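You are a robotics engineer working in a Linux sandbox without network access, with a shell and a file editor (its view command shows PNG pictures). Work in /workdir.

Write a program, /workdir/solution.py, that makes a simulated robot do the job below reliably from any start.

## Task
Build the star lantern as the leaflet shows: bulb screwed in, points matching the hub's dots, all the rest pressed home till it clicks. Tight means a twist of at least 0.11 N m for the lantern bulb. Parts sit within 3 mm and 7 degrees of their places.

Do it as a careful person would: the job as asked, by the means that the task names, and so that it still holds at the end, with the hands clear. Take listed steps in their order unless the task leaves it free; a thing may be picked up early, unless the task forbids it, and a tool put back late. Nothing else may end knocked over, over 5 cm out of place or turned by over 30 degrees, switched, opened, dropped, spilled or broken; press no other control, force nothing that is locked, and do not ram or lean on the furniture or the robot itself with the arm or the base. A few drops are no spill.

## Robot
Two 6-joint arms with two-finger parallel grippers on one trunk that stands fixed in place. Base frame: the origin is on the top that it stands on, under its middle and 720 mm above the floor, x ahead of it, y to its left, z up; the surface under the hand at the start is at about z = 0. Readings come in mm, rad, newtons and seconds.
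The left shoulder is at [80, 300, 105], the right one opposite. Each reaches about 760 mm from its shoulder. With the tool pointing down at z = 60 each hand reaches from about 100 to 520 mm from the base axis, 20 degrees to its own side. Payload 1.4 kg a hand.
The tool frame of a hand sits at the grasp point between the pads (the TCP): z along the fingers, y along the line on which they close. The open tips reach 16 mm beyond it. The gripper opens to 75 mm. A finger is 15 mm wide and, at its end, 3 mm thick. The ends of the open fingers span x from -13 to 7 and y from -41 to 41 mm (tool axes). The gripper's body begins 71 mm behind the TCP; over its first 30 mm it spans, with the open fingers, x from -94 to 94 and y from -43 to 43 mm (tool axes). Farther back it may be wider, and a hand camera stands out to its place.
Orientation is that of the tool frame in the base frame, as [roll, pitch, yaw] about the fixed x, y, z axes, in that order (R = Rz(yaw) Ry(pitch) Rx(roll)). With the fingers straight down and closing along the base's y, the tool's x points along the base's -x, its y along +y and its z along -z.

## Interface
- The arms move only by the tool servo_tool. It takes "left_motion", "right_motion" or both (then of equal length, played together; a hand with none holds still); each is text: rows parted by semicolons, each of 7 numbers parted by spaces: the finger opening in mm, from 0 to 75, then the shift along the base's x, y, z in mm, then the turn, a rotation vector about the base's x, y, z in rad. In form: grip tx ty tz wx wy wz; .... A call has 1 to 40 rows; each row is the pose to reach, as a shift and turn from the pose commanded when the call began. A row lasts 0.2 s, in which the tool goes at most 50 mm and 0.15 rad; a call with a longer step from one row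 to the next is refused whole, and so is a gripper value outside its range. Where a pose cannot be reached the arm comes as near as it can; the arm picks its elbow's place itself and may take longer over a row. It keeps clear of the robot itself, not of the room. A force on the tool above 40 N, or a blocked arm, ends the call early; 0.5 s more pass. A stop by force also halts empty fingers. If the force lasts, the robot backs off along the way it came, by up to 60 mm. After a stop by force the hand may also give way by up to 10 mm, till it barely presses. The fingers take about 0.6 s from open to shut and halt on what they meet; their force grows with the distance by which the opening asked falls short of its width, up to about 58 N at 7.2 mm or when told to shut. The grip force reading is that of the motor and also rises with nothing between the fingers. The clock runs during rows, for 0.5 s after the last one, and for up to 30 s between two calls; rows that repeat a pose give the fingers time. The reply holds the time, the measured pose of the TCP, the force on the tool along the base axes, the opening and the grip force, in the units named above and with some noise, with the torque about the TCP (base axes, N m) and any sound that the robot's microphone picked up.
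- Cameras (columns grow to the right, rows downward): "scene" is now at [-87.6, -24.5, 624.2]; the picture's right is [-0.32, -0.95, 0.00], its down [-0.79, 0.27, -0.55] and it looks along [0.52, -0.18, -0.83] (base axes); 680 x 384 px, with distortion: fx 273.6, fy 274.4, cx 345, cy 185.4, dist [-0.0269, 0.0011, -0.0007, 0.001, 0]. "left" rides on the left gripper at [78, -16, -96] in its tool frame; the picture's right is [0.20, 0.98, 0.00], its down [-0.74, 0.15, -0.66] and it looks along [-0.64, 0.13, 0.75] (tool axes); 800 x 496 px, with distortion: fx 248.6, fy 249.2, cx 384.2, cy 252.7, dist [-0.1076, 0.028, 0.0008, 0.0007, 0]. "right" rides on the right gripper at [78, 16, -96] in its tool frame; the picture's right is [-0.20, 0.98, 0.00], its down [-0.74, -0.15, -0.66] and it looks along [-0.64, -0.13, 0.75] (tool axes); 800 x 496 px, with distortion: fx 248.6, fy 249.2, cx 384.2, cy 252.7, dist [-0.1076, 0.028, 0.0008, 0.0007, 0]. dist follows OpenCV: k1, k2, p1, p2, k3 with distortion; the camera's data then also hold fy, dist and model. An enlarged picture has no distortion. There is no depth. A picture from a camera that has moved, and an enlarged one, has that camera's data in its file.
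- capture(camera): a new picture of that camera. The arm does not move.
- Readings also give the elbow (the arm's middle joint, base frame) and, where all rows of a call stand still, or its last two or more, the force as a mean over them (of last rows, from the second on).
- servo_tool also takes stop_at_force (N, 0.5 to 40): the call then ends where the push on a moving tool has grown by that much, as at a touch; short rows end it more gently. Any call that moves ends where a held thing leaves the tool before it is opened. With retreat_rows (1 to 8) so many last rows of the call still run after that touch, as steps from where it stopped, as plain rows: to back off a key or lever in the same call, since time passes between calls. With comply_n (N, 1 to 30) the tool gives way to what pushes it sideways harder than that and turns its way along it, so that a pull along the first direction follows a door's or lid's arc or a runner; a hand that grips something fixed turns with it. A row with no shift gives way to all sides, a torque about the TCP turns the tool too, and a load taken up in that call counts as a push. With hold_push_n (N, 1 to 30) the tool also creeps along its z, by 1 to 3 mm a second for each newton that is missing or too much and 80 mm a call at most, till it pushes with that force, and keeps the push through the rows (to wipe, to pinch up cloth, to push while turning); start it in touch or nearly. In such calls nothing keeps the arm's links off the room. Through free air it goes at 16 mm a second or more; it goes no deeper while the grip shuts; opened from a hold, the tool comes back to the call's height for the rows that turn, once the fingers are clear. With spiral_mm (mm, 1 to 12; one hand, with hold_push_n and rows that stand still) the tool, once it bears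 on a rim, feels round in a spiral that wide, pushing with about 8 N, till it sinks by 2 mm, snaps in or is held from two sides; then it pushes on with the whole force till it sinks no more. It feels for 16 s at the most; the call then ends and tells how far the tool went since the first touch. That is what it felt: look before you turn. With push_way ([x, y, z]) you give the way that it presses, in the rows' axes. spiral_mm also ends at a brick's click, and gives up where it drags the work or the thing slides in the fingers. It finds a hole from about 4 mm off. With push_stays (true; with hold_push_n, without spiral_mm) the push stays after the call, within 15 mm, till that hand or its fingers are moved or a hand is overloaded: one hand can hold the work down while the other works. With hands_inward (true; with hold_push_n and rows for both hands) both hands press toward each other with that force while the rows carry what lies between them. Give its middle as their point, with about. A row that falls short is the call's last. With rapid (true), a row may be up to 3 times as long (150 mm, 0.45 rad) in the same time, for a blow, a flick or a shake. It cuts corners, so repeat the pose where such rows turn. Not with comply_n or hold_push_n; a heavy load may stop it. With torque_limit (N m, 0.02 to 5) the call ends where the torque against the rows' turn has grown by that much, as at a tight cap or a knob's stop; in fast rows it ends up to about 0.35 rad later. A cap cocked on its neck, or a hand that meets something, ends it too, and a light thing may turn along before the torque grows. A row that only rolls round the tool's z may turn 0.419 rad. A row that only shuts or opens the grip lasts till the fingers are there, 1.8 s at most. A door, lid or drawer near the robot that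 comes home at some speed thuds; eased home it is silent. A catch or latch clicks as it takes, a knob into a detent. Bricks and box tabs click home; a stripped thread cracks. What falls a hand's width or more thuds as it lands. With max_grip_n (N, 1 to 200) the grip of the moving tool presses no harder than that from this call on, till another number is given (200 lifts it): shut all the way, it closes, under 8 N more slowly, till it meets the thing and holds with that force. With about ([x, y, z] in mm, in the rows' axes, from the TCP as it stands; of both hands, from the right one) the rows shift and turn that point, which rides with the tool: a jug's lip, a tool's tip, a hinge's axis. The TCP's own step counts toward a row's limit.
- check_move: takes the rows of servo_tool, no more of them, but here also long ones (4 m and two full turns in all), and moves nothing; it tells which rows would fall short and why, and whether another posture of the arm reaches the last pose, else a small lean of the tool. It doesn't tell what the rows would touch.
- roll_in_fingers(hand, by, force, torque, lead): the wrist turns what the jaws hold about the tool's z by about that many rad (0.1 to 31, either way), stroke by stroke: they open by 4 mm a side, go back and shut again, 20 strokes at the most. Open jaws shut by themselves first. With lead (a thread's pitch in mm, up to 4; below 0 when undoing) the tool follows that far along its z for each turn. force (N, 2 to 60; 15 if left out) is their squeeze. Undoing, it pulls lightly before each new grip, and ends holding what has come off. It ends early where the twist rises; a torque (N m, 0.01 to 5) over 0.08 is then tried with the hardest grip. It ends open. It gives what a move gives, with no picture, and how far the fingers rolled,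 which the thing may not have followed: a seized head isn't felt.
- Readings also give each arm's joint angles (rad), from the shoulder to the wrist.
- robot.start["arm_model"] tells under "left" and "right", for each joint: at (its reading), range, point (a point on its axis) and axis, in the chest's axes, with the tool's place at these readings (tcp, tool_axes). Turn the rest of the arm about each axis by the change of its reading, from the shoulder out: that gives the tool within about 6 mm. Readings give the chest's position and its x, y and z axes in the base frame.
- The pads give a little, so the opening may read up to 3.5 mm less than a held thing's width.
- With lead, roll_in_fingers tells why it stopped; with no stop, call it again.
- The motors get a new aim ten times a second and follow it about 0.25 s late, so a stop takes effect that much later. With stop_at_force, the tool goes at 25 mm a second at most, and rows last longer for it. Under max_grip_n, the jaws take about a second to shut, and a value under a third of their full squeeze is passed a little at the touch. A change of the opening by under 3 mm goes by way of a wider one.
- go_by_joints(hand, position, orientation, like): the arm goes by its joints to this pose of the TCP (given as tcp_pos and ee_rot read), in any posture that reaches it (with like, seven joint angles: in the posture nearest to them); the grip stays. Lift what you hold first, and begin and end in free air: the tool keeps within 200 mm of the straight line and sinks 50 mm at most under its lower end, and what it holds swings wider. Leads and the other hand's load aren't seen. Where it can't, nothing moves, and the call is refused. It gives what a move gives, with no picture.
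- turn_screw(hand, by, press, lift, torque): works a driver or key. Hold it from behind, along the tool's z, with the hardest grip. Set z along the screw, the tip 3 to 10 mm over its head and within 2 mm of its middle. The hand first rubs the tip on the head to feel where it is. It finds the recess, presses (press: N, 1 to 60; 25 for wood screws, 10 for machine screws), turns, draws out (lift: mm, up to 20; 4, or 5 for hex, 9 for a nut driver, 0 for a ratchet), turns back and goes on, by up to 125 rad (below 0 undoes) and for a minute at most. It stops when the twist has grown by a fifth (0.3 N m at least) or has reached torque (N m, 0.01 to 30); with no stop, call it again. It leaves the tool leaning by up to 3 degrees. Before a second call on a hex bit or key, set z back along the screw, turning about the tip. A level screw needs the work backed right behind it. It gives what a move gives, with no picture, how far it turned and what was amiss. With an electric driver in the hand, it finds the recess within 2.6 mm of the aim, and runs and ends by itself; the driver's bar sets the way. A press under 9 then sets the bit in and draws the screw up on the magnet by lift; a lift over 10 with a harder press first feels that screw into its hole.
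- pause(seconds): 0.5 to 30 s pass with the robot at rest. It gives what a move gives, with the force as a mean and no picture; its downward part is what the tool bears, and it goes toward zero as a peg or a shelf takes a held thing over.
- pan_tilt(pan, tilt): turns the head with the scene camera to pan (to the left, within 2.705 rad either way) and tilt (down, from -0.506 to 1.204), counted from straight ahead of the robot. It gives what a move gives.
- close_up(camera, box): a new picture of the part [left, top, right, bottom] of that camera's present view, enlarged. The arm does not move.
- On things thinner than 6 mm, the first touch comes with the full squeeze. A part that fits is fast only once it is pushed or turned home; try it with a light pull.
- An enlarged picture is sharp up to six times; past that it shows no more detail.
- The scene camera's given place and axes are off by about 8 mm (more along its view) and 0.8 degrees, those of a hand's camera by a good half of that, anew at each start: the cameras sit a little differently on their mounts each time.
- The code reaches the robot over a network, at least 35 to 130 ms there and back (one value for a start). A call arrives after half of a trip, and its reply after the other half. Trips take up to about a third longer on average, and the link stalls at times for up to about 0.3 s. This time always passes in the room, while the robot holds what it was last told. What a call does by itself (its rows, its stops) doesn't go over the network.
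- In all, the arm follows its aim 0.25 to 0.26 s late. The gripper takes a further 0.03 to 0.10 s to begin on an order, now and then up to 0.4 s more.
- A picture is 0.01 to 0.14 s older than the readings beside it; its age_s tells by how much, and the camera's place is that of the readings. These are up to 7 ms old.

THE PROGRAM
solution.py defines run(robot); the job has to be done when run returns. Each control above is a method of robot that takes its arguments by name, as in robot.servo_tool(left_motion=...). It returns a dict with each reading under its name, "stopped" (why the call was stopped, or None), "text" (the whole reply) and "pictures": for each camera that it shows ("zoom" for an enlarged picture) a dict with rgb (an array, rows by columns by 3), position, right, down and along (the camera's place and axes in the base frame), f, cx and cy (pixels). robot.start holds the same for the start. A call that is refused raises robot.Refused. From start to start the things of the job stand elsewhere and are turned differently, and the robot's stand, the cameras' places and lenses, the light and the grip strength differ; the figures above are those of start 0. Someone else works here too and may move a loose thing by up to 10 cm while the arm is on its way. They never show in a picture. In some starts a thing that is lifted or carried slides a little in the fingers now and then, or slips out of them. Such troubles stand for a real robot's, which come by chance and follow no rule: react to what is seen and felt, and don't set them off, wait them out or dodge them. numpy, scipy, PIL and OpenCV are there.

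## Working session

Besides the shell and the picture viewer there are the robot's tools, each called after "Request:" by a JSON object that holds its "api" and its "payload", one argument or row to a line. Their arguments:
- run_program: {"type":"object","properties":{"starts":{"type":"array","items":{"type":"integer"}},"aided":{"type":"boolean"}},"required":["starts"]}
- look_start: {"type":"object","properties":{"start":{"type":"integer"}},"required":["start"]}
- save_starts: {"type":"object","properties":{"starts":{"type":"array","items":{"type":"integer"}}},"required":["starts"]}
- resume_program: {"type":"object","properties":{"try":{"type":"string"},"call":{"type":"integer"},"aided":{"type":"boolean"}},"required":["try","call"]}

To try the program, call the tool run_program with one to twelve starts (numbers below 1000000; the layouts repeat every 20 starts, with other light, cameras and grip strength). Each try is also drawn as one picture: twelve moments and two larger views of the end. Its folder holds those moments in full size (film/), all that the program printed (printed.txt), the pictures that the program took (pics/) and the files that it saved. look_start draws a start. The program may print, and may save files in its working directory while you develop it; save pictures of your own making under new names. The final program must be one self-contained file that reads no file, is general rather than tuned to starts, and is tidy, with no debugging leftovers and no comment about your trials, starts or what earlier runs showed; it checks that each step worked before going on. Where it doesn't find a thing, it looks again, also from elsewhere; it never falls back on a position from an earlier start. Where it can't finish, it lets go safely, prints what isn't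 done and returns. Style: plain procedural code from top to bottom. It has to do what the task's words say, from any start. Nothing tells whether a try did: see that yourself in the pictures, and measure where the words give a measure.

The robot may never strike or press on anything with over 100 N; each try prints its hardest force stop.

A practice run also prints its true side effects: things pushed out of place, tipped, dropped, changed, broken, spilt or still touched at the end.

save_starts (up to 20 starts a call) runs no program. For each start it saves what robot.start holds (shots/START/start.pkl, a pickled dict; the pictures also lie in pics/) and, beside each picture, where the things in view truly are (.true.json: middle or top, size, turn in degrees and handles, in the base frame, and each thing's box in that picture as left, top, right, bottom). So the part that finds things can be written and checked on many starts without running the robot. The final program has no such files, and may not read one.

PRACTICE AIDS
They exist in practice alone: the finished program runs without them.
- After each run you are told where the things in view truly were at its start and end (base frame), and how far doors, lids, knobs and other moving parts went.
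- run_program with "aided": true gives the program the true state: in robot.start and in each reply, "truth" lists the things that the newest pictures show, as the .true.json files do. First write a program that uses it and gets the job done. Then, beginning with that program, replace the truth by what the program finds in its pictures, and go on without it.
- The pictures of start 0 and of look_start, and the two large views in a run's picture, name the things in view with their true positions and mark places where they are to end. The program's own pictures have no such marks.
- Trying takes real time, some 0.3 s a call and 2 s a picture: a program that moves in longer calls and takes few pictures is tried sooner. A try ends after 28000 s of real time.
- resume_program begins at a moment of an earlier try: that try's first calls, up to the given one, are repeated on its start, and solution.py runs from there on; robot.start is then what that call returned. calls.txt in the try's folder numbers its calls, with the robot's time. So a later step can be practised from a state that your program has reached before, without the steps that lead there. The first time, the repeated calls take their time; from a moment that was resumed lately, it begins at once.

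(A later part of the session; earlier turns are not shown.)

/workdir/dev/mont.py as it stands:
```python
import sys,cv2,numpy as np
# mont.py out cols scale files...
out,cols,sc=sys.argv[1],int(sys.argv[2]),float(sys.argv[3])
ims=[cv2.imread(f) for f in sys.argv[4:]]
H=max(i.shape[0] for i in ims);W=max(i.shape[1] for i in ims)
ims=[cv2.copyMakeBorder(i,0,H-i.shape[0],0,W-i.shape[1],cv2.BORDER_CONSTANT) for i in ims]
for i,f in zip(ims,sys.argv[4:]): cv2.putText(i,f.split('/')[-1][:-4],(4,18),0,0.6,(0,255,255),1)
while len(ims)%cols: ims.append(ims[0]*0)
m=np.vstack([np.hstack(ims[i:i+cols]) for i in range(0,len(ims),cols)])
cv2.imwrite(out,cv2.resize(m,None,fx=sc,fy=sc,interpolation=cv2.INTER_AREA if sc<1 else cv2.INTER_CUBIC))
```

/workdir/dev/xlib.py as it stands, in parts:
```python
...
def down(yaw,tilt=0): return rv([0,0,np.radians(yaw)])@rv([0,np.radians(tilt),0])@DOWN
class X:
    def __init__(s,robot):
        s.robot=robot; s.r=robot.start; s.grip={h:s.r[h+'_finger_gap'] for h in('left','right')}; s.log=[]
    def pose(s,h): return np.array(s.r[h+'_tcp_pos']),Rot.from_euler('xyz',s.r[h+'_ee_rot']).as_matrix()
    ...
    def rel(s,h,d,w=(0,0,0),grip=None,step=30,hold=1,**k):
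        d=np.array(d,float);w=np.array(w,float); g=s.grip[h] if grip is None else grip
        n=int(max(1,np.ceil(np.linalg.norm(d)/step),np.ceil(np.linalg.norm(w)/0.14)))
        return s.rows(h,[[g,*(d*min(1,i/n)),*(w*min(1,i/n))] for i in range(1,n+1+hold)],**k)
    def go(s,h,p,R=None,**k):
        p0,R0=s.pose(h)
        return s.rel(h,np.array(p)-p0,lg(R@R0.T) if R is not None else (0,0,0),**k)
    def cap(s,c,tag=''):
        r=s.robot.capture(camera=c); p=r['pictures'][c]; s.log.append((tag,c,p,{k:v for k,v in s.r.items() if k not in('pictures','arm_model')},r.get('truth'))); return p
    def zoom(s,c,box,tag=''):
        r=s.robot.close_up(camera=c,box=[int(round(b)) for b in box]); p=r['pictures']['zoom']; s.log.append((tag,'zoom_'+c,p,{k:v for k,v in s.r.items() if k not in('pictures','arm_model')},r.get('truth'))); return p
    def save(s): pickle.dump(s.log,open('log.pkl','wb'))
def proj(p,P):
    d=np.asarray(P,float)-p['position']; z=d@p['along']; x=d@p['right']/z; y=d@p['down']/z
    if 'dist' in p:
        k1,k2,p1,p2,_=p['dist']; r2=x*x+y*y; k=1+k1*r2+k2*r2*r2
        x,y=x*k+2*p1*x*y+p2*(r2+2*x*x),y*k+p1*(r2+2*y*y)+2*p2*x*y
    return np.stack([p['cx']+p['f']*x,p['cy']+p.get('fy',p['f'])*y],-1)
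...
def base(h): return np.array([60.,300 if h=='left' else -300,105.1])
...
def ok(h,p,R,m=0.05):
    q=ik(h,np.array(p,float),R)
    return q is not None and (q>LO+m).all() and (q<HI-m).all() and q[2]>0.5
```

```bash
cd /workdir; cat > dev/e2.py <<'E'
def run(robot):
    x=X(robot); t0=time.time()
    T={}
    for t in robot.start['truth']: T.setdefault(t['name'],[]).append(t)
    hub=np.array(T['lantern hub'][0]['centre'])+[6,0,0]
    mode={-100:0,-50:1,150:2,-200:3}[int(hub[1])]
    def travel(h,p,R):
        p0,R0=x.pose(h)
        if np.linalg.norm((p0-p)[:2])>30:
            x.go(h,[p0[0],p0[1],max(p0[2],115)],R0,hold=0)
            x.go(h,[p[0],p[1],max(p[2],115)],R,step=45,hold=0)
        x.go(h,p,R,hold=2)
    def view(h,P,yaw,tilt,dist,w,tag,zmin=62,full=False):
        b=base(h); az=np.degrees(np.arctan2(P[1]-b[1],P[0]-b[0]))
        R=down(az+yaw,tilt)
        c=R@np.array([78,16 if h=='right' else -16,-96.]); a=R@np.array([-.42,0,.9]); 
        p=np.array(P)-a*dist-c
        p[2]=max(p[2],zmin)
        if not ok(h,p,R): print('skip',tag,yaw,tilt); return
        travel(h,p,R)
        pic=x.cap(h,tag) if full else None
        R1=x.pose(h)[1];p1=x.pose(h)[0]
        s=robot.start['pictures'][h]; R0=Rot.from_euler('xyz',robot.start[h+'_ee_rot']).as_matrix(); A=R1@R0.T
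        cam=dict(s,position=p1+A@(s['position']-robot.start[h+'_tcp_pos']),right=A@s['right'],down=A@s['down'],along=A@s['along'])
        u,v=proj(cam,P); ww=w*248/np.linalg.norm(cam['position']-P)
        x.zoom(h,[max(0,u-ww*1.5),max(0,v-ww),min(800,u+ww*1.5),min(496,v+ww)],tag)
    if mode in(0,2):
        h='right' if mode==0 else 'left'
        for yaw in(-95,-50,0,50,95):
            for tilt in (0,-28,15):
                view(h,hub,yaw,tilt,175,75,'hub',full=(tilt==0))
        travel(h,np.array([330,hub[1],100]),down(0))
        rec=[]
        for ax in range(3):
            for sg in [1]*10+[-1]*14+[1]*4:
                d=np.zeros(3);d[ax]=sg*1.5
                x.rel(h,d,hold=0); rec.append((d,{k:v for k,v in x.r.items() if k not in('pictures','arm_model','truth')}))
        pickle.dump(rec,open('fric.pkl','wb'))
    else:
        for name,w in(('lantern bulb',28),('short battery',28),('locking ring',65),('lantern dome',62),('tassel',50),('hanging loop',32),('red star point',60),('yellow star point',60)):
            P=np.array(T[name][-1 if name in('short battery','yellow star point') else 0]['centre']); h='left' if P[1]>0 else 'right'
            for yaw,tilt in((0,0),(-70,-30),(70,-30),(0,-38)):
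                view(h,P,yaw,tilt,150 if w<55 else 175,w,name,zmin=85 if name=='lantern dome' else 62)
    x.save(); print('real',time.time()-t0,time.ctime(t0),time.ctime())
E
cat dev/xlib.py dev/e2.py > solution.py
```

```text
(no output)
```

Request:
{"api": "run_program", "payload": {
  "starts": [0,2,4],
  "aided": true
}}

```text
start 0: the program ran to its end; ended at 115 s after 128 calls; force stops 0; side effects: none; picture: runs/005_start0/film.png
truly, at the start (base frame, mm): red star point middle [623.0, 161.0, 13.0], turned -161.0 degrees; yellow star point middle [144.0, 110.0, 13.0], turned 43.0 degrees; yellow star point middle [451.0, 117.0, 22.0], turned 61.0 degrees; green star point middle [371.0, 329.0, 13.0], turned -138.0 degrees; green star point middle [325.0, 197.0, 22.0], turned 50.0 degrees; lantern bulb middle [436.0, -18.0, 26.0], turned 175.0 degrees; short battery middle [448.0, -325.0, 24.0], turned 150.0 degrees; short battery middle [347.0, -466.0, 24.0], turned -100.0 degrees; locking ring middle [347.0, -243.0, 19.0], turned 107.0 degrees; lantern dome middle [157.0, -464.0, 30.0], turned 166.0 degrees; tassel middle [179.0, -253.0, 9.0], turned 22.0 degrees; tassel middle [263.0, -297.0, 18.0], turned 13.0 degrees; hanging loop middle [276.0, -430.0, 30.0], turned -90.0 degrees; lantern hub middle [377.0, -100.0, 19.0], turned -90.0 degrees; black project board middle [385.0, -100.0, 15.0], turned -90.0 degrees; star lantern leaflet middle [653.0, -410.0, 133.0], turned -90.0 degrees
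truly, at the end (base frame, mm): red star point middle [623.0, 161.0, 13.0], turned -161.0 degrees; yellow star point middle [144.0, 110.0, 13.0], turned 43.0 degrees; yellow star point middle [451.0, 117.0, 22.0], turned 61.0 degrees; green star point middle [371.0, 329.0, 13.0], turned -138.0 degrees; green star point middle [325.0, 197.0, 22.0], turned 50.0 degrees; lantern bulb middle [436.0, -18.0, 26.0], turned 175.0 degrees; short battery middle [448.0, -325.0, 24.0], turned 150.0 degrees; short battery middle [347.0, -466.0, 24.0], turned -100.0 degrees; locking ring middle [347.0, -243.0, 19.0], turned 107.0 degrees; lantern dome middle [157.0, -464.0, 30.0], turned 166.0 degrees; tassel middle [179.0, -253.0, 9.0], turned 22.0 degrees; tassel middle [263.0, -297.0, 18.0], turned 13.0 degrees; hanging loop middle [276.0, -430.0, 30.0], turned -90.0 degrees; lantern hub middle [377.0, -100.0, 19.0], turned -90.0 degrees; black project board middle [385.0, -100.0, 15.0], turned -90.0 degrees; small yellow t-shirt middle [656.0, -21.0, 32.0], its own corners (two of the hem, then the upper outer ends) [[577.0, -25.0, 1.0], [649.0, -17.0, 1.0], [705.0, -119.0, 1.0], [601.0, 56.0, 1.0]], the middle of its top edge [740.0, -44.0, 5.0], 21% lying open
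skip hub -50 15
skip hub 0 15
skip hub 50 15
real 112.78487014770508 Wed Dec 23 09:34:06 2026 Wed Dec 23 09:35:58 2026

start 2: the program crashed; ended at 0 s after 1 calls; force stops 0; side effects: none; picture: runs/005_start2/film.png
truly, at the start (base frame, mm): red star point middle [300.0, 347.0, 22.0], turned 154.0 degrees; yellow star point middle [282.0, 523.0, 22.0], turned 103.0 degrees; yellow star point middle [205.0, 252.0, 22.0], turned -92.0 degrees; green star point middle [404.0, 552.0, 17.0], turned -76.0 degrees; green star point middle [124.0, 140.0, 13.0], turned -35.0 degrees; lantern bulb middle [451.0, 224.0, 26.0], turned 91.0 degrees; short battery middle [390.0, -13.0, 24.0], turned -36.0 degrees; short battery middle [451.0, 112.0, 24.0], turned -131.0 degrees; locking ring middle [364.0, -118.0, 19.0], turned 92.0 degrees; lantern dome middle [415.0, -252.0, 36.0], turned 156.0 degrees; tassel middle [310.0, -43.0, 18.0], turned 90.0 degrees; tassel middle [136.0, -218.0, 9.0], turned -62.0 degrees; hanging loop middle [226.0, -180.0, 30.0], turned -90.0 degrees; lantern hub middle [327.0, 150.0, 19.0], turned -90.0 degrees; black project board middle [335.0, 150.0, 15.0], turned -90.0 degrees; small yellow t-shirt middle [606.0, 229.0, 32.0], its own corners (two of the hem, then the upper outer ends) [[527.0, 225.0, 1.0], [599.0, 233.0, 1.0], [655.0, 131.0, 1.0], [551.0, 306.0, 1.0]], the middle of its top edge [690.0, 206.0, 5.0], 21% lying open
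truly, at the end (base frame, mm): red star point middle [300.0, 347.0, 22.0], turned 154.0 degrees; yellow star point middle [282.0, 523.0, 22.0], turned 103.0 degrees; yellow star point middle [205.0, 252.0, 22.0], turned -92.0 degrees; green star point middle [404.0, 552.0, 17.0], turned -76.0 degrees; green star point middle [124.0, 140.0, 13.0], turned -35.0 degrees; lantern bulb middle [451.0, 224.0, 26.0], turned 91.0 degrees; short battery middle [390.0, -13.0, 24.0], turned -36.0 degrees; short battery middle [451.0, 112.0, 24.0], turned -131.0 degrees; locking ring middle [364.0, -118.0, 19.0], turned 92.0 degrees; lantern dome middle [415.0, -252.0, 36.0], turned 156.0 degrees; tassel middle [310.0, -43.0, 18.0], turned 90.0 degrees; tassel middle [136.0, -218.0, 9.0], turned -62.0 degrees; hanging loop middle [226.0, -180.0, 30.0], turned -90.0 degrees; lantern hub middle [327.0, 150.0, 19.0], turned -90.0 degrees; black project board middle [335.0, 150.0, 15.0], turned -90.0 degrees; small yellow t-shirt middle [606.0, 229.0, 32.0], its own corners (two of the hem, then the upper outer ends) [[527.0, 225.0, 1.0], [599.0, 233.0, 1.0], [655.0, 131.0, 1.0], [551.0, 306.0, 1.0]], the middle of its top edge [690.0, 206.0, 5.0], 21% lying open
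Traceback (most recent call last):
  File "solution.py", line 91, in run
    view(h,hub,yaw,tilt,175,75,'hub',full=(tilt==0))
    ~~~~^^^^^^^^^^^^^^^^^^^^^^^^^^^^^^^^^^^^^^^^^^^^
  File "solution.py", line 80, in view
    travel(h,p,R)
    ~~~~~~^^^^^^^
  File "solution.py", line 70, in travel
    x.go(h,[p0[0],p0[1],max(p0[2],115)],R0,hold=0)
    ~~~~^^^^^^^^^^^^^^^^^^^^^^^^^^^^^^^^^^^^^^^^^^
  File "solution.py", line 27, in go
    return s.rel(h,np.array(p)-p0,lg(R@R0.T) if R is not None else (0,0,0),**k)
           ~~~~~^^^^^^^^^^^^^^^^^^^^^^^^^^^^^^^^^^^^^^^^^^^^^^^^^^^^^^^^^^^^^^^
  File "solution.py", line 24, in rel
    return s.rows(h,[[g,*(d*min(1,i/n)),*(w*min(1,i/n))] for i in range(1,n+1+hold)],**k)
           ~~~~~~^^^^^^^^^^^^^^^^^^^^^^^^^^^^^^^^^^^^^^^^^^^^^^^^^^^^^^^^^^^^^^^^^^^^^^^^
  File "solution.py", line 17, in rows
    s.r=s.robot.servo_tool(**{h+'_motion':';'.join(' '.join('%.4f'%v for v in x) for x in rows)},**k)
        ~~~~~~~~~~~~~~~~~~^^^^^^^^^^^^^^^^^^^^^^^^^^^^^^^^^^^^^^^^^^^^^^^^^^^^^^^^^^^^^^^^^^^^^^^^^^^
Refused: 75.1 is not a number from 0 to 75

start 4: the program ran to its end; ended at 151 s after 116 calls; force stops 0; side effects: none; picture: runs/005_start4/film.png
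truly, at the start (base frame, mm): red star point middle [398.0, 180.0, 22.0], turned 9.0 degrees; yellow star point middle [170.0, -21.0, 21.0], turned -83.0 degrees; yellow star point middle [288.0, 167.0, 22.0], turned -115.0 degrees; green star point middle [484.0, 326.0, 22.0], turned 163.0 degrees; green star point middle [130.0, 181.0, 14.0], turned 65.0 degrees; lantern bulb middle [180.0, -111.0, 26.0], turned -115.0 degrees; short battery middle [256.0, -290.0, 24.0], turned -150.0 degrees; short battery middle [454.0, -218.0, 24.0], turned 175.0 degrees; locking ring middle [359.0, -191.0, 19.0], turned 23.0 degrees; lantern dome middle [389.0, -332.0, 39.0], turned -28.0 degrees; tassel middle [327.0, -492.0, 9.0], turned -14.0 degrees; tassel middle [145.0, -279.0, 9.0], turned 175.0 degrees; hanging loop middle [226.0, -380.0, 30.0], turned -90.0 degrees; star lantern leaflet middle [603.0, -360.0, 133.0], turned -90.0 degrees; lantern hub middle [327.0, -50.0, 19.0], turned -90.0 degrees; black project board middle [335.0, -50.0, 15.0], turned -90.0 degrees
truly, at the end (base frame, mm): red star point middle [398.0, 180.0, 22.0], turned 9.0 degrees; yellow star point middle [170.0, -21.0, 21.0], turned -83.0 degrees; yellow star point middle [288.0, 167.0, 22.0], turned -115.0 degrees; green star point middle [484.0, 326.0, 22.0], turned 163.0 degrees; green star point middle [130.0, 181.0, 14.0], turned 65.0 degrees; lantern bulb middle [180.0, -111.0, 26.0], turned -115.0 degrees; short battery middle [256.0, -290.0, 24.0], turned -150.0 degrees; short battery middle [454.0, -218.0, 24.0], turned 175.0 degrees; locking ring middle [359.0, -191.0, 19.0], turned 23.0 degrees; lantern dome middle [389.0, -332.0, 39.0], turned -28.0 degrees; tassel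 middle [327.0, -492.0, 9.0], turned -14.0 degrees; tassel middle [145.0, -279.0, 9.0], turned 175.0 degrees; hanging loop middle [226.0, -380.0, 30.0], turned -90.0 degrees; lantern hub middle [327.0, -50.0, 19.0], turned -90.0 degrees; black project board middle [335.0, -50.0, 15.0], turned -90.0 degrees; star lantern leaflet middle [603.0, -360.0, 133.0], turned -90.0 degrees
real 150.34656238555908 Wed Dec 23 09:34:05 2026 Wed Dec 23 09:36:35 2026
```

```bash
cd /workdir; sed -i "s/s.grip={h:s.r\[h+'_finger_gap'\]/s.grip={h:min(75,s.r[h+'_finger_gap'])/" dev/xlib.py; cd runs/005_start4/pics; Z=($(ls *zoom.png)); echo ${#Z[@]}; python3 /workdir/dev/mont.py /workdir/pics/a.png 4 0.62 ${Z[@]:0:16};  python3 /workdir/dev/mont.py /workdir/pics/b.png 4 0.62 ${Z[@]:16:16}
```

```text
32
```

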